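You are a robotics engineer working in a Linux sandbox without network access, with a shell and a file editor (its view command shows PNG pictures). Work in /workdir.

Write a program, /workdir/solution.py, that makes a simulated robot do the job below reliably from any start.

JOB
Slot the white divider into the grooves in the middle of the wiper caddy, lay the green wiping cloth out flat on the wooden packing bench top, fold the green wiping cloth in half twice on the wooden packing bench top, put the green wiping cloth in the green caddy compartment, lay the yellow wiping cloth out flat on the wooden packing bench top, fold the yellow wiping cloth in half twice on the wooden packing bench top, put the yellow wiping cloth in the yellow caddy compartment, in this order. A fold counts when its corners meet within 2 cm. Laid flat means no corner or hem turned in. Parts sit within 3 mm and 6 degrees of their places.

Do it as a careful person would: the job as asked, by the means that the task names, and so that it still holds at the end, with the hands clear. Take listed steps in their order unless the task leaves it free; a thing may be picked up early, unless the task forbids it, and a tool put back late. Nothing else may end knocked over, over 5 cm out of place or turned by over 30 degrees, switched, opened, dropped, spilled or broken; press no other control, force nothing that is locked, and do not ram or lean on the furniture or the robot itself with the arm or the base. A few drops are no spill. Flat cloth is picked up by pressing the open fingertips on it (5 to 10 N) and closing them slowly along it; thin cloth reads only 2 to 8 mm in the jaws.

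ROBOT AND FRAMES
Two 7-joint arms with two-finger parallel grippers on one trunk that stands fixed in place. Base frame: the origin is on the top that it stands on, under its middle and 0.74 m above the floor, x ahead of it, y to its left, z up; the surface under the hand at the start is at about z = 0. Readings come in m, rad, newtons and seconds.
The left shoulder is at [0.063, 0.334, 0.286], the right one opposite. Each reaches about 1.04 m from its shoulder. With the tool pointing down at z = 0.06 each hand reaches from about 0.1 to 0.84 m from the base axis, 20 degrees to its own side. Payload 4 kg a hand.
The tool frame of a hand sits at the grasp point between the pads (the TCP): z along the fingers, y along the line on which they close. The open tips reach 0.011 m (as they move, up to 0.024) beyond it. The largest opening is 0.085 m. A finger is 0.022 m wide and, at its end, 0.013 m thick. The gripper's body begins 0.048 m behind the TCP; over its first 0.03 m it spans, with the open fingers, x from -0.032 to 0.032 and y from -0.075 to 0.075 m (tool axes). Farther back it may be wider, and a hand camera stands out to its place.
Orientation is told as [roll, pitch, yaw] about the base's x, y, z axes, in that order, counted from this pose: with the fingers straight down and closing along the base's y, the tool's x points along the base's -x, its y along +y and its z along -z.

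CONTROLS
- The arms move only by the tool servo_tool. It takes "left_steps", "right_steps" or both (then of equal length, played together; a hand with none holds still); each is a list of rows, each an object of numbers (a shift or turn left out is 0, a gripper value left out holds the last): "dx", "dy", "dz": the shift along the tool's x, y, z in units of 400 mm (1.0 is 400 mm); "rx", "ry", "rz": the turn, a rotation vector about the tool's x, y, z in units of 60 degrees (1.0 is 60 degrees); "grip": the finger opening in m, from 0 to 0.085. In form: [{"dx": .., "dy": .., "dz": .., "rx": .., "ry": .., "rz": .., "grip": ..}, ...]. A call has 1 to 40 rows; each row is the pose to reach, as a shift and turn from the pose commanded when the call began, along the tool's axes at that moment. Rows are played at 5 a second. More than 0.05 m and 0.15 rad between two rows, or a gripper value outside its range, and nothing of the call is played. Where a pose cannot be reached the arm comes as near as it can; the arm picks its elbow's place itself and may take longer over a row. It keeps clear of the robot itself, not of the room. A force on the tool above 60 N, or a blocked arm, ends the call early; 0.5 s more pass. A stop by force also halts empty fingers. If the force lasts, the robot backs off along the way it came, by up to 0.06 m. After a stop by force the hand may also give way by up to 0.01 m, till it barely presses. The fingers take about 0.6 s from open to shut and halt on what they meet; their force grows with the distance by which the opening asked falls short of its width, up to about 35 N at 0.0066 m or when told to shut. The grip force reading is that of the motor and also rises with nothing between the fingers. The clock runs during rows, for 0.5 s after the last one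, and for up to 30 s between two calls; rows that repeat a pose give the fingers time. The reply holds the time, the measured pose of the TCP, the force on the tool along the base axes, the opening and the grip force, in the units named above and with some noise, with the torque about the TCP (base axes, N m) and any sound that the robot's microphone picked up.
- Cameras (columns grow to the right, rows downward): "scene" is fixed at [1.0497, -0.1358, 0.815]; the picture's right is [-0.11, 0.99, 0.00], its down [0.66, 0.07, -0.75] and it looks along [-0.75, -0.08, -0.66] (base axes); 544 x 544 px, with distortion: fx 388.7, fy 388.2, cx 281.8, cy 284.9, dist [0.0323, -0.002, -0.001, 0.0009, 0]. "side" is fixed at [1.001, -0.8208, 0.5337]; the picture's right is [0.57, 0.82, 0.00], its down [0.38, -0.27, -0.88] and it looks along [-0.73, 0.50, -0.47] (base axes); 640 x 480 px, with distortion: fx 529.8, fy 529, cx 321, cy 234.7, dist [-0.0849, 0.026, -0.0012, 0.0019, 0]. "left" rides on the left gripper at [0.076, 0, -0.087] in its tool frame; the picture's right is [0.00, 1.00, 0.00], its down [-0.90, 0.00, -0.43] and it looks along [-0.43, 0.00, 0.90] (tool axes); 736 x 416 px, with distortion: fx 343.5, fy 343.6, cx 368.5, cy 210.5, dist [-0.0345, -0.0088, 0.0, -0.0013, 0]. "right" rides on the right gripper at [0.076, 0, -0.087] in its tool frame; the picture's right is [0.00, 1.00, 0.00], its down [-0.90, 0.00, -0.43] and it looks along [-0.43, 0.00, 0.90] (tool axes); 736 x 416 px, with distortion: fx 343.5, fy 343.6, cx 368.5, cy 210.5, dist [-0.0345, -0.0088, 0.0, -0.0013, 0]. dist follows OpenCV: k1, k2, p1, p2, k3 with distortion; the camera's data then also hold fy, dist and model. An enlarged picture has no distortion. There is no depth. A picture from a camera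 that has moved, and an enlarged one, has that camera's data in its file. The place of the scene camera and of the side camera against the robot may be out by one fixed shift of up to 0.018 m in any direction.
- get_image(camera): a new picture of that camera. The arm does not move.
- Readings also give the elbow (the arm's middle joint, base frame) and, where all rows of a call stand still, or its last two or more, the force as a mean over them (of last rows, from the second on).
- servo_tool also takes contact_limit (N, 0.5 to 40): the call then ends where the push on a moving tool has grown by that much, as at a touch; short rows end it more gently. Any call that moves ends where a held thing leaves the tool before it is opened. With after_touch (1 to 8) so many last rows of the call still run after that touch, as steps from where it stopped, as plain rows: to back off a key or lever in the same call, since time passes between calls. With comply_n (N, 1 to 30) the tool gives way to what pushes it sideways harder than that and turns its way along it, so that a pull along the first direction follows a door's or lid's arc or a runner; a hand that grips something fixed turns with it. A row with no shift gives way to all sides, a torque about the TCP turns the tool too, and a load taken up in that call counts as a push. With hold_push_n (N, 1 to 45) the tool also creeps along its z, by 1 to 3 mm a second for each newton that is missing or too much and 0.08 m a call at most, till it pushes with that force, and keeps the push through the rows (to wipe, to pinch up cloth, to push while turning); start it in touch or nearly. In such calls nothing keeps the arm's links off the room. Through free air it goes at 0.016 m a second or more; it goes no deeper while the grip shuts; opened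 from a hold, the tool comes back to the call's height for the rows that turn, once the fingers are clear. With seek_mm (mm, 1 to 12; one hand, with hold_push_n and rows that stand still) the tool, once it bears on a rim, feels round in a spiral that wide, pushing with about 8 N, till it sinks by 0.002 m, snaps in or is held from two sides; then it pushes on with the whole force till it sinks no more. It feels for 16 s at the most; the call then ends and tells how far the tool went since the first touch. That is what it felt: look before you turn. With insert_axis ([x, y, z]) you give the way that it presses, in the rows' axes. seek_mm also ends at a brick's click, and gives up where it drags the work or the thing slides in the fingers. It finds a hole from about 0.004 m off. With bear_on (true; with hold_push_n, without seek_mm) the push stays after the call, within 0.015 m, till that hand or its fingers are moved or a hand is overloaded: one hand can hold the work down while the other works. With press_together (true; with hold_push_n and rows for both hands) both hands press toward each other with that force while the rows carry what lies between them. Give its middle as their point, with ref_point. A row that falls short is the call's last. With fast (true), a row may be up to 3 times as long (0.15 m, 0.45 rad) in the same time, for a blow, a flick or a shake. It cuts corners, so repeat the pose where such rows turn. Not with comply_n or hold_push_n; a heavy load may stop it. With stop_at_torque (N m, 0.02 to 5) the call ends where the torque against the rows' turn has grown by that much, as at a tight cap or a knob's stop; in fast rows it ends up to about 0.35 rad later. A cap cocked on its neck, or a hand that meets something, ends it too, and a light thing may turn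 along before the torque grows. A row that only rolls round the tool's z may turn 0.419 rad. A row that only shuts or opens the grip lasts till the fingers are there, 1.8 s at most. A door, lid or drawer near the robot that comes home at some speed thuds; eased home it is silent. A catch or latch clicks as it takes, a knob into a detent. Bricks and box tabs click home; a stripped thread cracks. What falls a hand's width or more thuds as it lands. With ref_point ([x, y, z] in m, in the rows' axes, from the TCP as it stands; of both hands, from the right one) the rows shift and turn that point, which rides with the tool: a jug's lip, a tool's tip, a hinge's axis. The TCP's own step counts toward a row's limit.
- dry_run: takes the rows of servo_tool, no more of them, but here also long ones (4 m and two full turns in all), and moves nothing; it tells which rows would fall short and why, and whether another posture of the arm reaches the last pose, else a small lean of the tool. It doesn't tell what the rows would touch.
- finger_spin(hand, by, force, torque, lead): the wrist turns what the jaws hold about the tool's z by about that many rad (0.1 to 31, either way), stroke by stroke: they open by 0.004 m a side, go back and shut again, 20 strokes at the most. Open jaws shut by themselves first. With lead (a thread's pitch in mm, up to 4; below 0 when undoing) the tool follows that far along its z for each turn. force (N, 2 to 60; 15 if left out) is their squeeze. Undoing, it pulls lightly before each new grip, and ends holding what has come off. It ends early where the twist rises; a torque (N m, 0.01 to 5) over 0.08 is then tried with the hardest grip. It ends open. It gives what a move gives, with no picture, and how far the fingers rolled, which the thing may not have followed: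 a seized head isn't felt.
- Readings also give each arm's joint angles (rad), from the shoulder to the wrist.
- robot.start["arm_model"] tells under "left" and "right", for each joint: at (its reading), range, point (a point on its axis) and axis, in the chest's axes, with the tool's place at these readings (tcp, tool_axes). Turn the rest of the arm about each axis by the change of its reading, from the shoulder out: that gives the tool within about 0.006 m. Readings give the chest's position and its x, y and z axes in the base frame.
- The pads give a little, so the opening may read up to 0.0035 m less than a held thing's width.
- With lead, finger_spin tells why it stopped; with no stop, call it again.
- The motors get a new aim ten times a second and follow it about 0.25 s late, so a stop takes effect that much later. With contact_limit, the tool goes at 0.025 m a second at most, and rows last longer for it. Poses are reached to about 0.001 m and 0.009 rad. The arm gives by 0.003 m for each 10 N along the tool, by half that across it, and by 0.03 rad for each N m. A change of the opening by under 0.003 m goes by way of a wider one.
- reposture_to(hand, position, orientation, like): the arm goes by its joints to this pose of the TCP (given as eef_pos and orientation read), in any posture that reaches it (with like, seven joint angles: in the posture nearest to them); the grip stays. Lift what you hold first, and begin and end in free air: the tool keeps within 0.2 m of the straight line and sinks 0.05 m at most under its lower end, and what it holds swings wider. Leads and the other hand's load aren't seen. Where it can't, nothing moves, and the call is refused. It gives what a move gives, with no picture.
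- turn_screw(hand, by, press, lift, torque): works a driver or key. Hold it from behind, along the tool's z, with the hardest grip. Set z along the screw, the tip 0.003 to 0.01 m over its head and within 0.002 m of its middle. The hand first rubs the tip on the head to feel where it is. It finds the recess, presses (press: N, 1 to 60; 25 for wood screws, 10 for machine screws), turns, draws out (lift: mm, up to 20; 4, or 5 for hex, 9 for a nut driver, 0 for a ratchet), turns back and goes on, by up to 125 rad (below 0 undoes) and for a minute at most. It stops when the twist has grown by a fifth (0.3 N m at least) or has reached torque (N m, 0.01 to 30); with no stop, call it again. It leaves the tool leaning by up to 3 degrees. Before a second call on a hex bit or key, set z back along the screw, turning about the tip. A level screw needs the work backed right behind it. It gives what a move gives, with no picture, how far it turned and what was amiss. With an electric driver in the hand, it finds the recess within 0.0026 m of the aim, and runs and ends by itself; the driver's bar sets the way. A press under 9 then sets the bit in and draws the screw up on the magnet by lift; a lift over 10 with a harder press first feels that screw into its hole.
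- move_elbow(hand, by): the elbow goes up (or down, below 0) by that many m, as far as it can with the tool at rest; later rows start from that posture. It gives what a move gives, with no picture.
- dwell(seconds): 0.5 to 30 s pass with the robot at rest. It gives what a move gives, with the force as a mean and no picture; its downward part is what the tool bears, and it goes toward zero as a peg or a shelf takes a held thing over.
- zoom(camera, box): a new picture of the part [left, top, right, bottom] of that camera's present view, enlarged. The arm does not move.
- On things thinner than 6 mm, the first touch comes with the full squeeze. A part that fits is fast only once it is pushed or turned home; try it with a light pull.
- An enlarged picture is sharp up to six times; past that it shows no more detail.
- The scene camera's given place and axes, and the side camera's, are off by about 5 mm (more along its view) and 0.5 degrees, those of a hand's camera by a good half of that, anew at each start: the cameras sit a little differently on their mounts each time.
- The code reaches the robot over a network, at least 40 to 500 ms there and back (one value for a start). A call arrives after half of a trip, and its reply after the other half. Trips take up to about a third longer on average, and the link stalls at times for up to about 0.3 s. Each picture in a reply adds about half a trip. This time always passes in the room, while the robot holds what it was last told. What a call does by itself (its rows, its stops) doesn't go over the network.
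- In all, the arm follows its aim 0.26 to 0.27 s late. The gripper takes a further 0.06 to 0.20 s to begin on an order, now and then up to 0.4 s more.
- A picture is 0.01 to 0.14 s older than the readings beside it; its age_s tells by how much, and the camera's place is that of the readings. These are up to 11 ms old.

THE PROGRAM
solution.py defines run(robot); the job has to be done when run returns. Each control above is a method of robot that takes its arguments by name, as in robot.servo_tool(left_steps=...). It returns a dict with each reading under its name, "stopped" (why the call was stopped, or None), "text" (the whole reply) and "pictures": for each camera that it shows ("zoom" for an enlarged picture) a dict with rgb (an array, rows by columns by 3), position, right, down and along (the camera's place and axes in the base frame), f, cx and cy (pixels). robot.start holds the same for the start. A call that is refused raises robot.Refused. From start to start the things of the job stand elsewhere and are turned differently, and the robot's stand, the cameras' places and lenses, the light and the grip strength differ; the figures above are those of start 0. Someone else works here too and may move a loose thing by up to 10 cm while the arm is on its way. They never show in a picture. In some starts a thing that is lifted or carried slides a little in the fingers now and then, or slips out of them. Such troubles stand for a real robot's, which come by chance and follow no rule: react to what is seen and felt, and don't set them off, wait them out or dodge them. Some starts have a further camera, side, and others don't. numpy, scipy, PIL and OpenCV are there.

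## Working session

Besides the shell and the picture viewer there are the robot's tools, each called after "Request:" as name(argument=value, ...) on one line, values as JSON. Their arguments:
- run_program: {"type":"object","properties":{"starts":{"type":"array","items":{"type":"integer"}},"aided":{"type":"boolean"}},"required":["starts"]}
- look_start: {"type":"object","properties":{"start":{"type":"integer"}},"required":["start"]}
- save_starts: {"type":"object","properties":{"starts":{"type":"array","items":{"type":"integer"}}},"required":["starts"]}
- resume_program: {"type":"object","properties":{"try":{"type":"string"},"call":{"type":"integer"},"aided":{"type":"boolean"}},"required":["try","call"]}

Start 0 reads:
time_s: 0.0
left_eef_pos: [0.5425, -0.0348, 0.2872]
left_orientation: [0.0, 0.0, 0.0]
left_ft_force: [0.1, -0.5, 0.3]
left_moment: [-0.06, 0.02, 0.02]
left_finger_gap: 0.0851
left_finger_force: 0.1
left_joint angles: [0.621, 0.764, -0.066, 0.787, 0.045, 1.59, 2.473]
left_elbow: [0.3013, 0.1629, 0.5902]
right_eef_pos: [0.3626, -0.5494, 0.3492]
right_orientation: [0.0, 0.0, 0.0]
right_ft_force: [0.8, -0.1, -0.2]
right_moment: [0.04, 0.03, 0.03]
right_finger_gap: 0.0857
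right_finger_force: 0.2
right_joint angles: [-0.332, 0.147, 0.356, 1.569, -0.051, 1.435, -2.45]
right_elbow: [0.1163, -0.356, 0.7029]
chest position: [0.0, -0.0, 0.2859]
chest axes: [[1.0, -0.0002, 0.0], [0.0002, 1.0, 0.0], [0.0, 0.0, 1.0]]
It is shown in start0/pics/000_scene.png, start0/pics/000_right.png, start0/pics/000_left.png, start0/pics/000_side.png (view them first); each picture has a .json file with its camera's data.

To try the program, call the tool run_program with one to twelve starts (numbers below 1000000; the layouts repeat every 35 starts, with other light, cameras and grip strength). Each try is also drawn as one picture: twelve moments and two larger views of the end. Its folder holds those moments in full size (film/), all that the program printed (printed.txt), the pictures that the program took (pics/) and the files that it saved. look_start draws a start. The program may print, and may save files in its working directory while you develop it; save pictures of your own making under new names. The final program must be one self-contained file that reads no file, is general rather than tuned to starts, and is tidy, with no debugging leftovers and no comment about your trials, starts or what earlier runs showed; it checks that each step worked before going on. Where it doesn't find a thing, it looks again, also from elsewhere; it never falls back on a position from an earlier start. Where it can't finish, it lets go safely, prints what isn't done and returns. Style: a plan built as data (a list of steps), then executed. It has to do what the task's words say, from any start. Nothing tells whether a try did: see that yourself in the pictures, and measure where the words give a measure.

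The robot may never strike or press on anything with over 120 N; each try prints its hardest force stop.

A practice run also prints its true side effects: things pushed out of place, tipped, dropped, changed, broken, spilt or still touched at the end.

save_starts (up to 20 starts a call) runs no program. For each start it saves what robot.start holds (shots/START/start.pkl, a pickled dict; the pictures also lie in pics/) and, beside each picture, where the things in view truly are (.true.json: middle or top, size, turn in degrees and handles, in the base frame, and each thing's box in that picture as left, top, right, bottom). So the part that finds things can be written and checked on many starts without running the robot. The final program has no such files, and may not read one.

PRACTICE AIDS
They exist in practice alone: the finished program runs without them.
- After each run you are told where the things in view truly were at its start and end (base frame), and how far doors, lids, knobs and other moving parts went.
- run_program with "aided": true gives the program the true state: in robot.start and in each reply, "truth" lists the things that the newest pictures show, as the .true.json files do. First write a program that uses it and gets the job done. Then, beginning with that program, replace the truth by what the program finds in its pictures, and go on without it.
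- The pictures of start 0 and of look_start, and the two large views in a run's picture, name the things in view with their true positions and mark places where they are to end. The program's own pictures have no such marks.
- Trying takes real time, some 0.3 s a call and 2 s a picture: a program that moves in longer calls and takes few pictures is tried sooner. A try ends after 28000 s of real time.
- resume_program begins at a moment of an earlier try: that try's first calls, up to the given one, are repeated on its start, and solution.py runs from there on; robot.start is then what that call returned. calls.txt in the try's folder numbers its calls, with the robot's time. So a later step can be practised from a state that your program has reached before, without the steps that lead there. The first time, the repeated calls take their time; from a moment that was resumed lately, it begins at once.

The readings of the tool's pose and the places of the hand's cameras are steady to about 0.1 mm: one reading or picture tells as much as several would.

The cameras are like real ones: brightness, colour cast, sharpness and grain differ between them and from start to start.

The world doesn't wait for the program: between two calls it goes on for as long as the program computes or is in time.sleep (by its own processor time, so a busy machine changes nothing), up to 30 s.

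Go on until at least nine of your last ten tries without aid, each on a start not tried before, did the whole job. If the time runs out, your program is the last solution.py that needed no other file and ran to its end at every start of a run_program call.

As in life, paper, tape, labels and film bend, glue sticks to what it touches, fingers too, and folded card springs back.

```bash
cd /workdir; ls -laR . | head -50; nproc; free -g; python3 -c "import sys, numpy, scipy, cv2, PIL; print(sys.version, numpy.__version__, scipy.__version__, cv2.__version__)"
```

```text
.:
total 16
drwxr-xr-x  4 agent agent 4096 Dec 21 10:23 .
drwxr-xr-x 22 root  root  4096 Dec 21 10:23 ..
drwxr-xr-x  2 agent agent 4096 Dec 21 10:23 pics
drwxr-xr-x  3 agent agent 4096 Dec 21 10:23 start0

./pics:
total 8
drwxr-xr-x 2 agent agent 4096 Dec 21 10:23 .
drwxr-xr-x 4 agent agent 4096 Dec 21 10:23 ..

./start0:
total 12
drwxr-xr-x 3 agent agent 4096 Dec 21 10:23 .
drwxr-xr-x 4 agent agent 4096 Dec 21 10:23 ..
drwxr-xr-x 2 agent agent 4096 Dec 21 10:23 pics

./start0/pics:
total 1440
drwxr-xr-x 2 agent agent   4096 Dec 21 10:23 .
drwxr-xr-x 3 agent agent   4096 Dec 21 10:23 ..
-rw-r--r-- 1 agent agent    274 Jan  1  1970 000_left.json
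-rw-r--r-- 1 agent agent 320039 Jan  1  1970 000_left.png
-rw-r--r-- 1 agent agent    274 Jan  1  1970 000_right.json
-rw-r--r-- 1 agent agent 331009 Jan  1  1970 000_right.png
-rw-r--r-- 1 agent agent    274 Jan  1  1970 000_scene.json
-rw-r--r-- 1 agent agent 378264 Jan  1  1970 000_scene.png
-rw-r--r-- 1 agent agent    274 Jan  1  1970 000_side.json
-rw-r--r-- 1 agent agent 409893 Jan  1  1970 000_side.png
2
               total        used        free      shared  buff/cache   available
Mem:               3           0           3           0           0           3
Swap:              0           0           0
3.13.15 (main, Aug  5 2026, 12:25:43) [GCC 15.3.0] 2.3.5 1.16.1 4.12.0
```

View /workdir/start0/pics/000_scene.png

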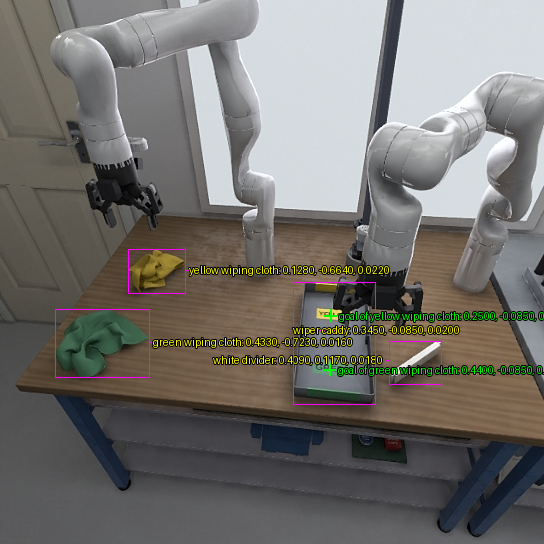

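View /workdir/start0/pics/000_side.png

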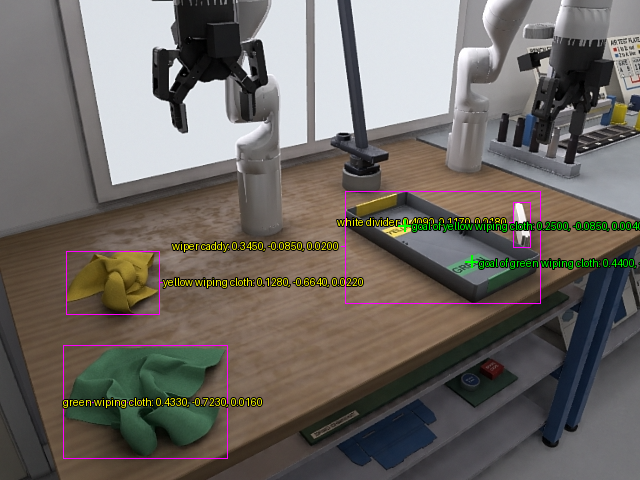

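View /workdir/start0/pics/000_left.png

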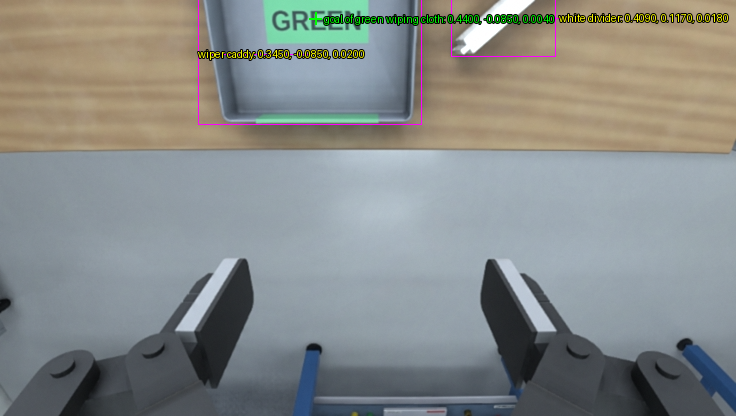

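View /workdir/start0/pics/000_right.png

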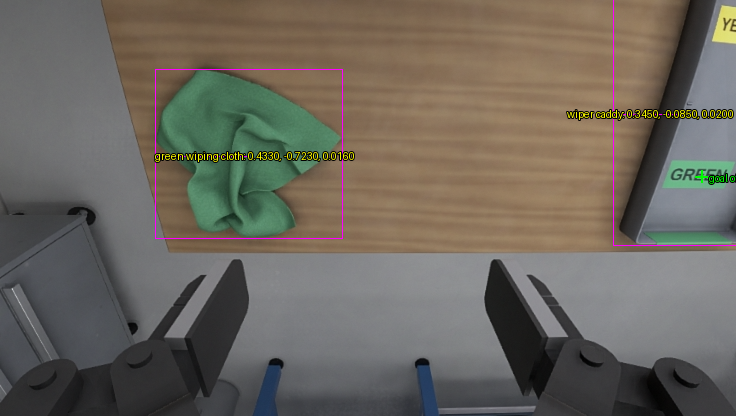

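Request:
save_starts(starts=[0,1,2,3,4,5,6,7,8,9,10,11,12,13,14,15,16,17,18,19])

```text
shots/0: start.pkl, pics/000_scene.true.json, pics/000_right.true.json, pics/000_left.true.json, pics/000_side.true.json
shots/1: start.pkl, pics/000_scene.true.json, pics/000_right.true.json, pics/000_left.true.json, pics/000_side.true.json
shots/2: start.pkl, pics/000_scene.true.json, pics/000_right.true.json, pics/000_left.true.json, pics/000_side.true.json
shots/3: start.pkl, pics/000_scene.true.json, pics/000_right.true.json, pics/000_left.true.json, pics/000_side.true.json
shots/4: start.pkl, pics/000_scene.true.json, pics/000_right.true.json, pics/000_left.true.json, pics/000_side.true.json
shots/5: start.pkl, pics/000_scene.true.json, pics/000_right.true.json, pics/000_left.true.json, pics/000_side.true.json
shots/6: start.pkl, pics/000_scene.true.json, pics/000_right.true.json, pics/000_left.true.json, pics/000_side.true.json
shots/7: start.pkl, pics/000_scene.true.json, pics/000_right.true.json, pics/000_left.true.json, pics/000_side.true.json
shots/8: start.pkl, pics/000_scene.true.json, pics/000_right.true.json, pics/000_left.true.json, pics/000_side.true.json
shots/9: start.pkl, pics/000_scene.true.json, pics/000_right.true.json, pics/000_left.true.json, pics/000_side.true.json
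shots/10: start.pkl, pics/000_scene.true.json, pics/000_right.true.json, pics/000_left.true.json, pics/000_side.true.json
shots/11: start.pkl, pics/000_scene.true.json, pics/000_right.true.json, pics/000_left.true.json, pics/000_side.true.json
shots/12: start.pkl, pics/000_scene.true.json, pics/000_right.true.json, pics/000_left.true.json, pics/000_side.true.json
shots/13: start.pkl, pics/000_scene.true.json, pics/000_right.true.json, pics/000_left.true.json, pics/000_side.true.json
shots/14: start.pkl, pics/000_scene.true.json, pics/000_right.true.json, pics/000_left.true.json, pics/000_side.true.json
shots/15: start.pkl, pics/000_scene.true.json, pics/000_right.true.json, pics/000_left.true.json, pics/000_side.true.json
shots/16: start.pkl, pics/000_scene.true.json, pics/000_right.true.json, pics/000_left.true.json, pics/000_side.true.json
shots/17: start.pkl, pics/000_scene.true.json, pics/000_right.true.json, pics/000_left.true.json, pics/000_side.true.json
shots/18: start.pkl, pics/000_scene.true.json, pics/000_right.true.json, pics/000_left.true.json, pics/000_side.true.json
shots/19: start.pkl, pics/000_scene.true.json, pics/000_right.true.json, pics/000_left.true.json, pics/000_side.true.json
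```

```bash
cd /workdir; cat start0/pics/*.json
```

```text
{"position": [0.4662, -0.0343, 0.3743], "right": [0.0018, 1.0, -0.001], "down": [0.9027, -0.0012, 0.4303], "along": [0.4303, -0.0017, -0.9027], "f": 343.5, "cx": 368.5, "cy": 210.5, "fy": 343.6, "dist": [-0.0345, -0.0088, 0.0, -0.0013, 0], "model": "radial", "age_s": 0.048}{"position": [0.2857, -0.5501, 0.4354], "right": [0.002, 1.0, -0.0008], "down": [0.9028, -0.0016, 0.4301], "along": [0.4301, -0.0016, -0.9028], "f": 343.5, "cx": 368.5, "cy": 210.5, "fy": 343.6, "dist": [-0.0345, -0.0088, 0.0, -0.0013, 0], "model": "radial", "age_s": 0.051}{"position": [1.0497, -0.1358, 0.815], "right": [-0.1119, 0.9937, 0.0], "down": [0.6554, 0.0738, -0.7517], "along": [-0.747, -0.0841, -0.6595], "f": 388.7, "cx": 281.8, "cy": 284.9, "fy": 388.2, "dist": [0.0323, -0.002, -0.001, 0.0009, 0], "model": "radial", "age_s": 0.095}{"position": [1.001, -0.8208, 0.5337], "right": [0.5696, 0.8219, 0.0], "down": [0.3831, -0.2655, -0.8847], "along": [-0.7272, 0.504, -0.4661], "f": 529.8, "cx": 321.0, "cy": 234.7, "fy": 529.0, "dist": [-0.0849, 0.026, -0.0012, 0.0019, 0], "model": "radial", "age_s": 0.079}
```

Request:
save_starts(starts=[20,21,22,23,24,25,26,27,28,29,30,31,32,33,34])

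```text
shots/20: start.pkl, pics/000_scene.true.json, pics/000_right.true.json, pics/000_left.true.json, pics/000_side.true.json
shots/21: start.pkl, pics/000_scene.true.json, pics/000_right.true.json, pics/000_left.true.json, pics/000_side.true.json
shots/22: start.pkl, pics/000_scene.true.json, pics/000_right.true.json, pics/000_left.true.json, pics/000_side.true.json
shots/23: start.pkl, pics/000_scene.true.json, pics/000_right.true.json, pics/000_left.true.json, pics/000_side.true.json
shots/24: start.pkl, pics/000_scene.true.json, pics/000_right.true.json, pics/000_left.true.json, pics/000_side.true.json
shots/25: start.pkl, pics/000_scene.true.json, pics/000_right.true.json, pics/000_left.true.json, pics/000_side.true.json
shots/26: start.pkl, pics/000_scene.true.json, pics/000_right.true.json, pics/000_left.true.json, pics/000_side.true.json
shots/27: start.pkl, pics/000_scene.true.json, pics/000_right.true.json, pics/000_left.true.json, pics/000_side.true.json
shots/28: start.pkl, pics/000_scene.true.json, pics/000_right.true.json, pics/000_left.true.json, pics/000_side.true.json
shots/29: start.pkl, pics/000_scene.true.json, pics/000_right.true.json, pics/000_left.true.json, pics/000_side.true.json
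shots/30: start.pkl, pics/000_scene.true.json, pics/000_right.true.json, pics/000_left.true.json, pics/000_side.true.json
shots/31: start.pkl, pics/000_scene.true.json, pics/000_right.true.json, pics/000_left.true.json, pics/000_side.true.json
shots/32: start.pkl, pics/000_scene.true.json, pics/000_right.true.json, pics/000_left.true.json, pics/000_side.true.json
shots/33: start.pkl, pics/000_scene.true.json, pics/000_right.true.json, pics/000_left.true.json, pics/000_side.true.json
shots/34: start.pkl, pics/000_scene.true.json, pics/000_right.true.json, pics/000_left.true.json, pics/000_side.true.json
```

```bash
cd /workdir; ls shots/0/pics; cat shots/0/pics/000_scene.true.json; echo; python3 -c "
import pickle
s=pickle.load(open('shots/0/start.pkl','rb'))
for k,v in s.items():
    if k=='pictures':
        for c,p in v.items(): print(c,{a:(b.shape if hasattr(b,'shape') and a=='rgb' else b) for a,b in p.items()})
    else: print(k,':',v)
"
```

```text
000_left.json
000_left.png
000_left.true.json
000_right.json
000_right.png
000_right.true.json
000_scene.json
000_scene.png
000_scene.true.json
000_side.json
000_side.png
000_side.true.json
{"time_s": 0.0, "things": [{"name": "white divider", "centre": [0.409, 0.117, 0.018], "size": [0.178, 0.016, 0.036], "yaw": -48.0, "tilt": 0, "foot_top_z": [0.0, 0.036], "box": [389, 341, 441, 384]}, {"name": "green wiping cloth", "centre": [0.433, -0.723, 0.016], "corners": [[0.535, -0.69, 0.006], [0.394, -0.582, 0.001], [0.313, -0.749, 0.01], [0.397, -0.822, 0.001]], "top_z": 0.056, "box": [55, 309, 149, 377]}, {"name": "wooden packing bench top", "top": [0.17, -0.225, 0.0], "size": [1.23, 0.78], "yaw": -90.0}, {"name": "green caddy compartment", "top": [0.44, -0.085, 0.004], "size": [0.178, 0.174], "yaw": 90.0}, {"name": "yellow wiping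 cloth", "centre": [0.128, -0.664, 0.022], "corners": [[0.223, -0.671, 0.001], [0.072, -0.58, 0.018], [0.027, -0.695, 0.014], [0.118, -0.759, 0.001]], "top_z": 0.064, "box": [128, 249, 185, 293]}, {"name": "yellow caddy compartment", "top": [0.25, -0.085, 0.004], "size": [0.178, 0.174], "yaw": 90.0}, {"name": "wiper caddy", "centre": [0.345, -0.085, 0.02], "size": [0.186, 0.372, 0.04], "yaw": 90.0, "tilt": 0, "foot_top_z": [0.0, 0.04], "box": [293, 282, 375, 404]}]}
stopped : None
text : time_s: 0.0
left_eef_pos: [0.5425, -0.0348, 0.2872]
left_orientation: [0.0, 0.0, 0.0]
left_ft_force: [0.1, -0.5, 0.3]
left_moment: [-0.06, 0.02, 0.02]
left_finger_gap: 0.0851
left_finger_force: 0.1
left_joint angles: [0.621, 0.764, -0.066, 0.787, 0.045, 1.59, 2.473]
left_elbow: [0.3013, 0.1629, 0.5902]
right_eef_pos: [0.3626, -0.5494, 0.3492]
right_orientation: [0.0, 0.0, 0.0]
right_ft_force: [0.8, -0.1, -0.2]
right_moment: [0.04, 0.03, 0.03]
right_finger_gap: 0.0857
right_finger_force: 0.2
right_joint angles: [-0.332, 0.147, 0.356, 1.569, -0.051, 1.435, -2.45]
right_elbow: [0.1163, -0.356, 0.7029]
chest position: [0.0, -0.0, 0.2859]
chest axes: [[1.0, -0.0002, 0.0], [0.0002, 1.0, 0.0], [0.0, 0.0, 1.0]]
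time_s : 0.0
left_eef_pos : [0.5425, -0.0348, 0.2872]
left_orientation : [0.0, 0.0, 0.0]
left_ft_force : [0.1, -0.5, 0.3]
left_moment : [-0.06, 0.02, 0.02]
left_finger_gap : 0.0851
left_finger_force : 0.1
left_joint angles : [0.621, 0.764, -0.066, 0.787, 0.045, 1.59, 2.473]
left_elbow : [0.3013, 0.1629, 0.5902]
right_eef_pos : [0.3626, -0.5494, 0.3492]
right_orientation : [0.0, 0.0, 0.0]
right_ft_force : [0.8, -0.1, -0.2]
right_moment : [0.04, 0.03, 0.03]
right_finger_gap : 0.0857
right_finger_force : 0.2
right_joint angles : [-0.332, 0.147, 0.356, 1.569, -0.051, 1.435, -2.45]
right_elbow : [0.1163, -0.356, 0.7029]
chest position : [0.0, -0.0, 0.2859]
chest axes : [[1.0, -0.0002, 0.0], [0.0002, 1.0, 0.0], [0.0, 0.0, 1.0]]
scene {'position': array([ 1.0497, -0.1358,  0.815 ]), 'right': array([-0.1119,  0.9937,  0.    ]), 'down': array([ 0.6554,  0.0738, -0.7517]), 'along': array([-0.747 , -0.0841, -0.6595]), 'f': 388.7, 'cx': 281.8, 'cy': 284.9, 'fy': 388.2, 'dist': array([ 0.0323, -0.002 , -0.001 ,  0.0009,  0.    ]), 'model': 'radial', 'age_s': 0.095, 'rgb': (544, 544, 3)}
right {'position': array([ 0.2857, -0.5501,  0.4354]), 'right': array([ 2.e-03,  1.e+00, -8.e-04]), 'down': array([ 0.9028, -0.0016,  0.4301]), 'along': array([ 0.4301, -0.0016, -0.9028]), 'f': 343.5, 'cx': 368.5, 'cy': 210.5, 'fy': 343.6, 'dist': array([-0.0345, -0.0088,  0.    , -0.0013,  0.    ]), 'model': 'radial', 'age_s': 0.051, 'rgb': (416, 736, 3)}
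left {'position': array([ 0.4662, -0.0343,  0.3743]), 'right': array([ 0.0018,  1.    , -0.001 ]), 'down': array([ 0.9027, -0.0012,  0.4303]), 'along': array([ 0.4303, -0.0017, -0.9027]), 'f': 343.5, 'cx': 368.5, 'cy': 210.5, 'fy': 343.6, 'dist': array([-0.0345, -0.0088,  0.    , -0.0013,  0.    ]), 'model': 'radial', 'age_s': 0.048, 'rgb': (416, 736, 3)}
side {'position': array([ 1.001 , -0.8208,  0.5337]), 'right': array([0.5696, 0.8219, 0.    ]), 'down': array([ 0.3831, -0.2655, -0.8847]), 'along': array([-0.7272,  0.504 , -0.4661]), 'f': 529.8, 'cx': 321.0, 'cy': 234.7, 'fy': 529.0, 'dist': array([-0.0849,  0.026 , -0.0012,  0.0019,  0.    ]), 'model': 'radial', 'age_s': 0.079, 'rgb': (480, 640, 3)}
arm_model : {'left': {'at': [0.62099, 0.76393, -0.06597, 0.78767, 0.04555, 1.59069, 2.474], 'range': [[-3.05433, 3.05433], [-2.19911, 2.19911], [-3.05433, 3.05433], [0.03491, 2.53073], [-3.05433, 3.05433], [-2.04204, 2.04204], [-3.05433, 3.05433]], 'point': [[0.06, 0.33, -0.1283], [0.0631, 0.3344, 0.0], [0.1852, 0.2549, 0.152], [0.2996, 0.1652, 0.3042], [0.4593, 0.0312, 0.3087], [0.5424, -0.0345, 0.3108], [0.5423, -0.0347, 0.1434]], 'axis': [[0.0, 0.0, -1.0], [0.5818, 0.8134, 0.0], [0.5626, -0.4024, 0.7221], [0.6192, 0.7839, -0.0456], [0.7851, -0.619, 0.0203], [0.6191, 0.7853, 0.0], [0.0003, -0.0002, -1.0]], 'slides': [False, False, False, False, False, False, False], 'tcp': [0.5424, -0.0347, 0.0013], 'tool_axes': [[-1.0, 0.0, -0.0003], [0.0, 1.0, -0.0002], [0.0003, -0.0002, -1.0]]}, 'right': {'at': [-0.33161, 0.14643, 0.35535, 1.56992, -0.05131, 1.43431, -2.45114], 'range': [[-3.05433, 3.05433], [-2.19911, 2.19911], [-3.05433, 3.05433], [0.03491, 2.53073], [-3.05433, 3.05433], [-2.04204, 2.04204], [-3.05433, 3.05433]], 'point': [[0.06, -0.33, -0.1283], [0.0582, -0.3351,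 0.0], [0.0852, -0.3511, 0.2082], [0.1182, -0.3562, 0.416], [0.2814, -0.4828, 0.3873], [0.3625, -0.5495, 0.3729], [0.3626, -0.5493, 0.2055]], 'axis': [[0.0, 0.0, 1.0], [0.3256, 0.9455, 0.0], [-0.1379, 0.0475, -0.9893], [0.6307, 0.7743, -0.0508], [-0.7638, 0.631, 0.1359], [0.6369, 0.7709, 0.0], [-0.0001, 0.0001, 1.0]], 'slides': [False, False, False, False, False, False, False], 'tcp': [0.3626, -0.5494, 0.0634], 'tool_axes': [[-1.0, 0.0001, -0.0001], [0.0001, 1.0, -0.0001], [0.0001, -0.0001, -1.0]]}}
```

```bash
cd /workdir; mkdir -p tools view; cat > tools/summ.py <<'E'
import json,glob,pickle,numpy as np
for i in range(35):
    t={}
    for f in glob.glob(f'shots/{i}/pics/*.true.json'):
        for x in json.load(open(f))['things']: t[x['name']]=x
    s=pickle.load(open(f'shots/{i}/start.pkl','rb'))
    g=lambda n,k:t.get(n,{}).get(k)
    print(i,list(s['pictures']),'bench',g('wooden packing bench top','top'),g('wooden packing bench top','size'),g('wooden packing bench top','yaw'))
    print('   caddy',g('wiper caddy','centre'),g('wiper caddy','size'),g('wiper caddy','yaw'),'gc',g('green caddy compartment','top'),'div',g('white divider','centre'),g('white divider','size'),g('white divider','yaw'),g('white divider','tilt'))
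    print('   green',g('green wiping cloth','centre'),g('green wiping cloth','top_z'),'yellow',g('yellow wiping cloth','centre'),g('yellow wiping cloth','top_z'), 'L',s['left_eef_pos'],'R',s['right_eef_pos'], s['arm_model']['left']['point'][0],s['arm_model']['right']['point'][0], s['chest position'],[n for n in t if n not in ('white divider','green wiping cloth','wooden packing bench top','green caddy compartment','yellow wiping cloth','yellow caddy compartment','wiper caddy')])
E
python3 tools/summ.py
cat > tools/mont.py <<'E'
import sys,cv2,numpy as np
def mont(files,out,cols,w=None,labels=None):
    ims=[cv2.imread(f) if isinstance(f,str) else f for f in files]
    w=w or ims[0].shape[1]
    ims=[cv2.resize(i,(w,int(i.shape[0]*w/i.shape[1])),interpolation=cv2.INTER_AREA if i.shape[1]>w else cv2.INTER_CUBIC) for i in ims]
    h=max(i.shape[0] for i in ims)
    rows=(len(ims)+cols-1)//cols
    M=np.zeros((rows*h,cols*w,3),np.uint8)
    for k,i in enumerate(ims):
        r,c=divmod(k,cols); M[r*h:r*h+i.shape[0],c*w:c*w+w]=i
        lab=labels[k] if labels else (files[k].split('/')[-1][:-4] if isinstance(files[k],str) else str(k))
        cv2.putText(M,lab,(c*w+3,r*h+14),cv2.FONT_HERSHEY_SIMPLEX,0.5,(0,0,255),1,cv2.LINE_AA)
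    cv2.imwrite(out,M)
if __name__=='__main__':
    mont(sys.argv[4:],sys.argv[1],int(sys.argv[2]),int(sys.argv[3]))
E
python3 -c "
import sys; sys.path.insert(0,'tools')
from mont import mont
mont([f'shots/{i}/pics/000_scene.png' for i in range(12)],'view/m0.png',4,480,[str(i) for i in range(12)])
mont([f'shots/{i}/pics/000_scene.png' for i in range(12,24)],'view/m1.png',4,480,[str(i) for i in range(12,24)])
mont([f'shots/{i}/pics/000_scene.png' for i in range(24,35)],'view/m2.png',4,480,[str(i) for i in range(24,35)])
"
```

```text
0 ['scene', 'right', 'left', 'side'] bench [0.17, -0.225, 0.0] [1.23, 0.78] -90.0
   caddy [0.345, -0.085, 0.02] [0.186, 0.372, 0.04] 90.0 gc [0.44, -0.085, 0.004] div [0.409, 0.117, 0.018] [0.178, 0.016, 0.036] -48.0 0
   green [0.433, -0.723, 0.016] 0.056 yellow [0.128, -0.664, 0.022] 0.064 L [0.5425, -0.0348, 0.2872] R [0.3626, -0.5494, 0.3492] [0.06, 0.33, -0.1283] [0.06, -0.33, -0.1283] [0.0, -0.0, 0.2859] []
1 ['scene', 'right', 'left', 'side'] bench [0.17, -0.225, 0.0] [1.23, 0.78] -90.0
   caddy [0.345, -0.085, 0.02] [0.186, 0.372, 0.04] 90.0 gc [0.44, -0.085, 0.004] div [0.487, 0.121, 0.018] [0.178, 0.016, 0.036] 96.0 0
   green [0.454, -0.647, 0.015] 0.051 yellow [0.125, -0.607, 0.021] 0.06 L [0.5406, -0.0545, 0.2957] R [0.3922, -0.4893, 0.315] [0.06, 0.33, -0.1283] [0.06, -0.33, -0.1283] [0.0001, -0.0002, 0.2857] []
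2 ['scene', 'right', 'left', 'side'] bench [0.17, -0.225, 0.0] [1.23, 0.78] -90.0
   caddy [0.345, -0.085, 0.02] [0.186, 0.372, 0.04] 90.0 gc [0.44, -0.085, 0.004] div [0.364, 0.065, 0.018] [0.178, 0.016, 0.036] 8.0 0
   green [0.444, -0.721, 0.02] 0.057 yellow [0.168, -0.684, 0.021] 0.066 L [0.5416, -0.0439, 0.2991] R [0.4475, -0.5904, 0.2845] [0.06, 0.33, -0.1283] [0.06, -0.33, -0.1283] [0.0001, -0.0001, 0.2858] []
3 ['scene', 'right', 'left', 'side'] bench [0.17, -0.225, 0.0] [1.23, 0.78] -90.0
   caddy [0.345, -0.085, 0.02] [0.186, 0.372, 0.04] 90.0 gc [0.44, -0.085, 0.004] div [0.333, 0.166, 0.018] [0.178, 0.016, 0.036] -176.0 0
   green [0.449, -0.617, 0.018] 0.053 yellow [0.128, -0.624, 0.021] 0.058 L [0.3693, -0.0719, 0.326] R [0.4803, -0.535, 0.2829] [0.06, 0.33, -0.1283] [0.06, -0.33, -0.1283] [0.0, 0.0, 0.2858] []
4 ['scene', 'right', 'left', 'side'] bench [0.17, -0.225, 0.0] [1.23, 0.78] -90.0
   caddy [0.345, -0.085, 0.02] [0.186, 0.372, 0.04] 90.0 gc [0.44, -0.085, 0.004] div [0.397, 0.141, 0.018] [0.178, 0.016, 0.036] 62.0 0
   green [0.387, -0.598, 0.02] 0.063 yellow [0.102, -0.608, 0.016] 0.059 L [0.5434, -0.0095, 0.288] R [0.4082, -0.632, 0.2979] [0.06, 0.33, -0.1283] [0.06, -0.33, -0.1283] [0.0, -0.0001, 0.2858] []
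5 ['scene', 'right', 'left', 'side'] bench [0.17, -0.225, 0.0] [1.23, 0.78] -90.0
   caddy [0.345, -0.085, 0.02] [0.186, 0.372, 0.04] 90.0 gc [0.44, -0.085, 0.004] div [0.391, 0.087, 0.018] [0.178, 0.016, 0.036] -20.0 0
   green [0.406, -0.623, 0.019] 0.051 yellow [0.176, -0.71, 0.021] 0.063 L [0.3696, -0.0698, 0.3442] R [0.4832, -0.5765, 0.2672] [0.06, 0.33, -0.1283] [0.06, -0.33, -0.1283] [0.0001, -0.0, 0.2857] []
6 ['scene', 'right', 'left', 'side'] bench [0.17, -0.225, 0.0] [1.23, 0.78] -90.0
   caddy [0.345, -0.085, 0.02] [0.186, 0.372, 0.04] 90.0 gc [0.44, -0.085, 0.004] div [0.331, 0.121, 0.018] [0.178, 0.016, 0.036] 22.0 0
   green [0.377, -0.661, 0.019] 0.055 yellow [0.137, -0.661, 0.02] 0.059 L [0.3729, -0.0513, 0.2493] R [0.4256, -0.5483, 0.3194] [0.06, 0.33, -0.1283] [0.06, -0.33, -0.1283] [-0.0001, -0.0, 0.2858] ['white crossbar']
7 ['scene', 'right', 'left', 'side'] bench [0.17, -0.225, 0.0] [1.23, 0.78] -90.0
   caddy [0.345, -0.085, 0.02] [0.186, 0.372, 0.04] 90.0 gc [0.44, -0.085, 0.004] div [0.409, 0.136, 0.018] [0.178, 0.016, 0.036] -32.0 0
   green [0.369, -0.745, 0.014] 0.048 yellow [0.117, -0.687, 0.021] 0.058 L [0.3727, -0.0522, 0.2542] R [0.3803, -0.5184, 0.3259] [0.06, 0.33, -0.1283] [0.06, -0.33, -0.1283] [0.0, -0.0001, 0.2858] []
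8 ['scene', 'right', 'left', 'side'] bench [0.17, 0.175, 0.0] [1.23, 0.78] -90.0
   caddy [0.345, 0.315, 0.02] [0.186, 0.372, 0.04] 90.0 gc [0.44, 0.315, 0.004] div [0.415, 0.525, 0.018] [0.178, 0.016, 0.036] 48.0 0
   green [0.404, -0.317, 0.016] 0.049 yellow [0.132, -0.185, 0.021] 0.074 L [0.4179, 0.1921, 0.3061] R [0.4392, -0.1367, 0.2438] [0.06, 0.33, -0.1283] [0.06, -0.33, -0.1283] [-0.0001, -0.0001, 0.2858] []
9 ['scene', 'right', 'left', 'side'] bench [0.17, -0.225, 0.0] [1.23, 0.78] -90.0
   caddy [0.345, -0.085, 0.02] [0.186, 0.372, 0.04] 90.0 gc [0.44, -0.085, 0.004] div [0.322, 0.161, 0.018] [0.178, 0.016, 0.036] 14.0 0
   green [0.395, -0.728, 0.021] 0.074 yellow [0.138, -0.714, 0.02] 0.059 L [0.5398, -0.0614, 0.2883] R [0.4182, -0.6107, 0.2665] [0.06, 0.33, -0.1283] [0.06, -0.33, -0.1283] [-0.0, 0.0001, 0.2857] []
10 ['scene', 'right', 'left', 'side'] bench [0.17, -0.225, 0.0] [1.23, 0.78] -90.0
   caddy [0.345, -0.085, 0.02] [0.186, 0.372, 0.04] 90.0 gc [0.44, -0.085, 0.004] div [0.465, 0.15, 0.018] [0.178, 0.016, 0.036] -115.0 0
   green [0.418, -0.704, 0.019] 0.054 yellow [0.157, -0.677, 0.021] 0.064 L [0.5434, -0.0019, 0.2871] R [0.4273, -0.6021, 0.3432] [0.06, 0.33, -0.1283] [0.06, -0.33, -0.1283] [0.0, -0.0001, 0.2859] []
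11 ['scene', 'right', 'left', 'side'] bench [0.17, -0.225, 0.0] [1.23, 0.78] -90.0
   caddy [0.345, -0.085, 0.02] [0.186, 0.372, 0.04] 90.0 gc [0.44, -0.085, 0.004] div [0.403, 0.121, 0.018] [0.178, 0.016, 0.036] 59.0 0
   green [0.446, -0.66, 0.014] 0.05 yellow [0.13, -0.596, 0.02] 0.063 L [0.5418, -0.0407, 0.3444] R [0.4533, -0.5255, 0.3383] [0.06, 0.33, -0.1283] [0.06, -0.33, -0.1283] [0.0001, 0.0, 0.2859] []
12 ['scene', 'right', 'left', 'side'] bench [0.17, -0.225, 0.0] [1.23, 0.78] -90.0
   caddy [0.345, -0.085, 0.02] [0.186, 0.372, 0.04] 90.0 gc [0.44, -0.085, 0.004] div [0.38, 0.134, 0.018] [0.178, 0.016, 0.036] -148.0 0
   green [0.428, -0.681, 0.022] 0.074 yellow [0.168, -0.698, 0.02] 0.059 L [0.4512, -0.0893, 0.2861] R [0.4187, -0.6268, 0.2847] [0.06, 0.33, -0.1283] [0.06, -0.33, -0.1283] [0.0, -0.0001, 0.2859] []
13 ['scene', 'right', 'left', 'side'] bench [0.17, -0.225, 0.0] [1.23, 0.78] -90.0
   caddy [0.345, -0.085, 0.02] [0.186, 0.372, 0.04] 90.0 gc [0.44, -0.085, 0.004] div [0.315, 0.132, 0.018] [0.178, 0.016, 0.036] 119.0 0
   green [0.386, -0.621, 0.018] 0.06 yellow [0.18, -0.673, 0.018] 0.06 L [0.3733, -0.0475, 0.3352] R [0.4268, -0.4624, 0.3177] [0.06, 0.33, -0.1283] [0.06, -0.33, -0.1283] [-0.0, -0.0001, 0.2859] []
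14 ['scene', 'right', 'left', 'side'] bench [0.17, 0.175, 0.0] [1.23, 0.78] -90.0
   caddy [0.345, 0.315, 0.02] [0.186, 0.372, 0.04] 90.0 gc [0.44, 0.315, 0.004] div [0.321, 0.529, 0.018] [0.178, 0.016, 0.036] -72.0 0
   green [0.409, -0.253, 0.019] 0.051 yellow [0.167, -0.218, 0.018] 0.056 L [0.4238, 0.1784, 0.2817] R [0.4972, -0.22, 0.2533] [0.06, 0.33, -0.1283] [0.06, -0.33, -0.1283] [-0.0, -0.0, 0.2859] []
15 ['scene', 'right', 'left', 'side'] bench [0.17, -0.225, 0.0] [1.23, 0.78] -90.0
   caddy [0.345, -0.085, 0.02] [0.186, 0.372, 0.04] 90.0 gc [0.44, -0.085, 0.004] div [0.375, 0.127, 0.018] [0.178, 0.016, 0.036] 124.0 0
   green [0.399, -0.692, 0.015] 0.049 yellow [0.152, -0.669, 0.019] 0.059 L [0.3762, -0.0073, 0.2456] R [0.4299, -0.6343, 0.2758] [0.06, 0.33, -0.1283] [0.06, -0.33, -0.1283] [-0.0001, -0.0002, 0.2857] []
16 ['scene', 'right', 'left', 'side'] bench [0.17, -0.225, 0.0] [1.23, 0.78] -90.0
   caddy [0.345, -0.085, 0.02] [0.186, 0.372, 0.04] 90.0 gc [0.44, -0.085, 0.004] div [0.407, 0.084, 0.018] [0.178, 0.016, 0.036] -9.0 0
   green [0.381, -0.725, 0.02] 0.059 yellow [0.134, -0.643, 0.021] 0.059 L [0.5434, -0.0053, 0.291] R [0.3682, -0.5304, 0.3321] [0.06, 0.33, -0.1283] [0.06, -0.33, -0.1283] [0.0002, -0.0, 0.2856] []
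17 ['scene', 'right', 'left', 'side'] bench [0.17, -0.225, 0.0] [1.23, 0.78] -90.0
   caddy [0.345, -0.085, 0.02] [0.186, 0.372, 0.04] 90.0 gc [0.44, -0.085, 0.004] div [0.326, 0.141, 0.018] [0.178, 0.016, 0.036] -82.0 0
   green [0.382, -0.607, 0.021] 0.068 yellow [0.112, -0.649, 0.02] 0.065 L [0.5379, -0.0791, 0.2945] R [0.4825, -0.543, 0.2894] [0.06, 0.33, -0.1283] [0.06, -0.33, -0.1283] [-0.0, 0.0001, 0.2858] []
18 ['scene', 'right', 'left', 'side'] bench [0.17, -0.225, 0.0] [1.23, 0.78] -90.0
   caddy [0.345, -0.085, 0.02] [0.186, 0.372, 0.04] 90.0 gc [0.44, -0.085, 0.004] div [0.424, 0.117, 0.018] [0.178, 0.016, 0.036] 138.0 0
   green [0.4, -0.706, 0.016] 0.055 yellow [0.15, -0.683, 0.021] 0.065 L [0.3756, -0.0246, 0.347] R [0.4839, -0.5632, 0.2666] [0.06, 0.33, -0.1283] [0.06, -0.33, -0.1283] [-0.0, 0.0001, 0.2858] []
19 ['scene', 'right', 'left', 'side'] bench [0.17, -0.225, 0.0] [1.23, 0.78] -90.0
   caddy [0.345, -0.085, 0.02] [0.186, 0.372, 0.04] 90.0 gc [0.44, -0.085, 0.004] div [0.322, 0.088, 0.018] [0.178, 0.016, 0.036] 159.0 0
   green [0.405, -0.592, 0.018] 0.061 yellow [0.147, -0.674, 0.021] 0.06 L [0.5367, -0.0848, 0.291] R [0.4817, -0.5498, 0.2408] [0.06, 0.33, -0.1283] [0.06, -0.33, -0.1283] [-0.0001, -0.0, 0.2856] []
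20 ['scene', 'right', 'left', 'side'] bench [0.17, -0.225, 0.0] [1.23, 0.78] -90.0
   caddy [0.345, -0.085, 0.02] [0.186, 0.372, 0.04] 90.0 gc [0.44, -0.085, 0.004] div [0.348, 0.129, 0.018] [0.178, 0.016, 0.036] -144.0 0
   green [0.452, -0.626, 0.019] 0.058 yellow [0.12, -0.629, 0.023] 0.071 L [0.5385, -0.0718, 0.3028] R [0.4266, -0.4679, 0.2611] [0.06, 0.33, -0.1283] [0.06, -0.33, -0.1283] [-0.0, -0.0001, 0.2857] []
21 ['scene', 'right', 'left', 'side'] bench [0.17, -0.225, 0.0] [1.23, 0.78] -90.0
   caddy [0.345, -0.085, 0.02] [0.186, 0.372, 0.04] 90.0 gc [0.44, -0.085, 0.004] div [0.455, 0.146, 0.018] [0.178, 0.016, 0.036] 110.0 0
   green [0.385, -0.739, 0.02] 0.057 yellow [0.159, -0.701, 0.02] 0.062 L [0.3729, -0.0492, 0.3323] R [0.5137, -0.5497, 0.2422] [0.06, 0.33, -0.1283] [0.06, -0.33, -0.1283] [0.0, -0.0, 0.2858] []
22 ['scene', 'right', 'left', 'side'] bench [0.17, -0.225, 0.0] [1.23, 0.78] -90.0
   caddy [0.345, -0.085, 0.02] [0.186, 0.372, 0.04] 90.0 gc [0.44, -0.085, 0.004] div [0.375, 0.152, 0.018] [0.178, 0.016, 0.036] 128.0 0
   green [0.401, -0.713, 0.013] 0.054 yellow [0.142, -0.653, 0.022] 0.065 L [0.5405, -0.0549, 0.3247] R [0.4446, -0.5066, 0.2698] [0.06, 0.33, -0.1283] [0.06, -0.33, -0.1283] [-0.0, 0.0, 0.2857] []
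23 ['scene', 'right', 'left', 'side'] bench [0.17, 0.175, 0.0] [1.23, 0.78] -90.0
   caddy [0.345, 0.315, 0.02] [0.186, 0.372, 0.04] 90.0 gc [0.44, 0.315, 0.004] div [0.36, 0.569, 0.018] [0.178, 0.016, 0.036] -45.0 0
   green [0.43, -0.196, 0.018] 0.06 yellow [0.182, -0.196, 0.021] 0.064 L [0.4186, 0.1903, 0.2697] R [0.4346, -0.1496, 0.3178] [0.06, 0.33, -0.1283] [0.06, -0.33, -0.1283] [-0.0, 0.0, 0.2857] []
24 ['scene', 'right', 'left', 'side'] bench [0.17, -0.225, 0.0] [1.23, 0.78] -90.0
   caddy [0.345, -0.085, 0.02] [0.186, 0.372, 0.04] 90.0 gc [0.44, -0.085, 0.004] div [0.305, 0.122, 0.018] [0.178, 0.016, 0.036] -54.0 0
   green [0.405, -0.738, 0.02] 0.066 yellow [0.11, -0.688, 0.021] 0.062 L [0.5414, -0.0455, 0.2837] R [0.3718, -0.4431, 0.3275] [0.06, 0.33, -0.1283] [0.06, -0.33, -0.1283] [0.0002, 0.0001, 0.2857] []
25 ['scene', 'right', 'left', 'side'] bench [0.17, -0.225, 0.0] [1.23, 0.78] -90.0
   caddy [0.345, -0.085, 0.02] [0.186, 0.372, 0.04] 90.0 gc [0.44, -0.085, 0.004] div [0.439, 0.137, 0.018] [0.178, 0.016, 0.036] -176.0 0
   green [0.428, -0.734, 0.019] 0.054 yellow [0.191, -0.668, 0.021] 0.061 L [0.3738, -0.044, 0.3453] R [0.4617, -0.5875, 0.272] [0.06, 0.33, -0.1283] [0.06, -0.33, -0.1283] [-0.0, -0.0002, 0.2859] []
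26 ['scene', 'right', 'left', 'side'] bench [0.17, 0.175, 0.0] [1.23, 0.78] -90.0
   caddy [0.345, 0.315, 0.02] [0.186, 0.372, 0.04] 90.0 gc [0.44, 0.315, 0.004] div [0.38, 0.517, 0.018] [0.178, 0.016, 0.036] -23.0 0
   green [0.423, -0.207, 0.016] 0.056 yellow [0.174, -0.205, 0.019] 0.057 L [0.4633, 0.2845, 0.3056] R [0.5276, -0.2429, 0.2494] [0.06, 0.33, -0.1283] [0.06, -0.33, -0.1283] [-0.0, 0.0, 0.2858] []
27 ['scene', 'right', 'left', 'side'] bench [0.17, -0.225, 0.0] [1.23, 0.78] -90.0
   caddy [0.345, -0.085, 0.02] [0.186, 0.372, 0.04] 90.0 gc [0.44, -0.085, 0.004] div [0.37, 0.167, 0.018] [0.178, 0.016, 0.036] 30.0 0
   green [0.432, -0.687, 0.017] 0.058 yellow [0.108, -0.611, 0.023] 0.077 L [0.543, -0.0232, 0.3118] R [0.4211, -0.5928, 0.2633] [0.06, 0.33, -0.1283] [0.06, -0.33, -0.1283] [-0.0001, 0.0, 0.2857] []
28 ['scene', 'right', 'left', 'side'] bench [0.17, -0.225, 0.0] [1.23, 0.78] -90.0
   caddy [0.345, -0.085, 0.02] [0.186, 0.372, 0.04] 90.0 gc [0.44, -0.085, 0.004] div [0.324, 0.087, 0.018] [0.178, 0.016, 0.036] -13.0 0
   green [0.392, -0.674, 0.016] 0.059 yellow [0.138, -0.586, 0.018] 0.056 L [0.3765, -0.0001, 0.2716] R [0.4794, -0.561, 0.3058] [0.06, 0.33, -0.1283] [0.06, -0.33, -0.1283] [0.0002, 0.0, 0.2857] []
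29 ['scene', 'right', 'left', 'side'] bench [0.17, 0.175, 0.0] [1.23, 0.78] -90.0
   caddy [0.345, 0.315, 0.02] [0.186, 0.372, 0.04] 90.0 gc [0.44, 0.315, 0.004] div [0.339, 0.484, 0.018] [0.178, 0.016, 0.036] -28.0 0
   green [0.388, -0.301, 0.021] 0.056 yellow [0.142, -0.207, 0.019] 0.058 L [0.4228, 0.1814, 0.3166] R [0.4274, -0.1697, 0.3135] [0.06, 0.33, -0.1283] [0.06, -0.33, -0.1283] [-0.0001, 0.0, 0.2859] []
30 ['scene', 'right', 'left', 'side'] bench [0.17, -0.225, 0.0] [1.23, 0.78] -90.0
   caddy [0.345, -0.085, 0.02] [0.186, 0.372, 0.04] 90.0 gc [0.44, -0.085, 0.004] div [0.436, 0.085, 0.018] [0.178, 0.016, 0.036] 10.0 0
   green [0.41, -0.649, 0.015] 0.054 yellow [0.139, -0.611, 0.021] 0.074 L [0.3737, -0.0445, 0.2831] R [0.5131, -0.5718, 0.2618] [0.06, 0.33, -0.1283] [0.06, -0.33, -0.1283] [-0.0001, 0.0, 0.2858] []
31 ['scene', 'right', 'left', 'side'] bench [0.17, -0.225, 0.0] [1.23, 0.78] -90.0
   caddy [0.345, -0.085, 0.02] [0.186, 0.372, 0.04] 90.0 gc [0.44, -0.085, 0.004] div [0.341, 0.109, 0.018] [0.178, 0.016, 0.036] 126.0 0
   green [0.376, -0.626, 0.017] 0.053 yellow [0.103, -0.629, 0.019] 0.058 L [0.3756, -0.0182, 0.2624] R [0.3854, -0.5571, 0.3341] [0.06, 0.33, -0.1283] [0.06, -0.33, -0.1283] [0.0001, 0.0001, 0.2858] []
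32 ['scene', 'right', 'left', 'side'] bench [0.17, -0.225, 0.0] [1.23, 0.78] -90.0
   caddy [0.345, -0.085, 0.02] [0.186, 0.372, 0.04] 90.0 gc [0.44, -0.085, 0.004] div [0.447, 0.088, 0.018] [0.178, 0.016, 0.036] 179.0 0
   green [0.395, -0.618, 0.02] 0.056 yellow [0.099, -0.671, 0.022] 0.061 L [0.3753, -0.026, 0.3461] R [0.4417, -0.6097, 0.3172] [0.06, 0.33, -0.1283] [0.06, -0.33, -0.1283] [0.0001, 0.0001, 0.2858] []
33 ['scene', 'right', 'left', 'side'] bench [0.17, -0.225, 0.0] [1.23, 0.78] -90.0
   caddy [0.345, -0.085, 0.02] [0.186, 0.372, 0.04] 90.0 gc [0.44, -0.085, 0.004] div [0.352, 0.124, 0.018] [0.178, 0.016, 0.036] -154.0 0
   green [0.388, -0.601, 0.021] 0.062 yellow [0.109, -0.629, 0.019] 0.055 L [0.3735, -0.0448, 0.3386] R [0.4425, -0.6087, 0.2455] [0.06, 0.33, -0.1283] [0.06, -0.33, -0.1283] [-0.0, 0.0001, 0.2859] []
34 ['scene', 'right', 'left', 'side'] bench None None None
   caddy [0.345, -0.085, 0.02] [0.186, 0.372, 0.04] 90.0 gc [0.44, -0.085, 0.004] div [0.41, 0.1, 0.018] [0.178, 0.016, 0.036] -31.0 0
   green [0.396, -0.619, 0.02] 0.058 yellow [0.142, -0.631, 0.021] 0.062 L [0.3721, -0.056, 0.2781] R [0.443, -0.608, 0.2572] [0.06, 0.33, -0.1283] [0.06, -0.33, -0.1283] [0.0002, -0.0, 0.2859] []
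```

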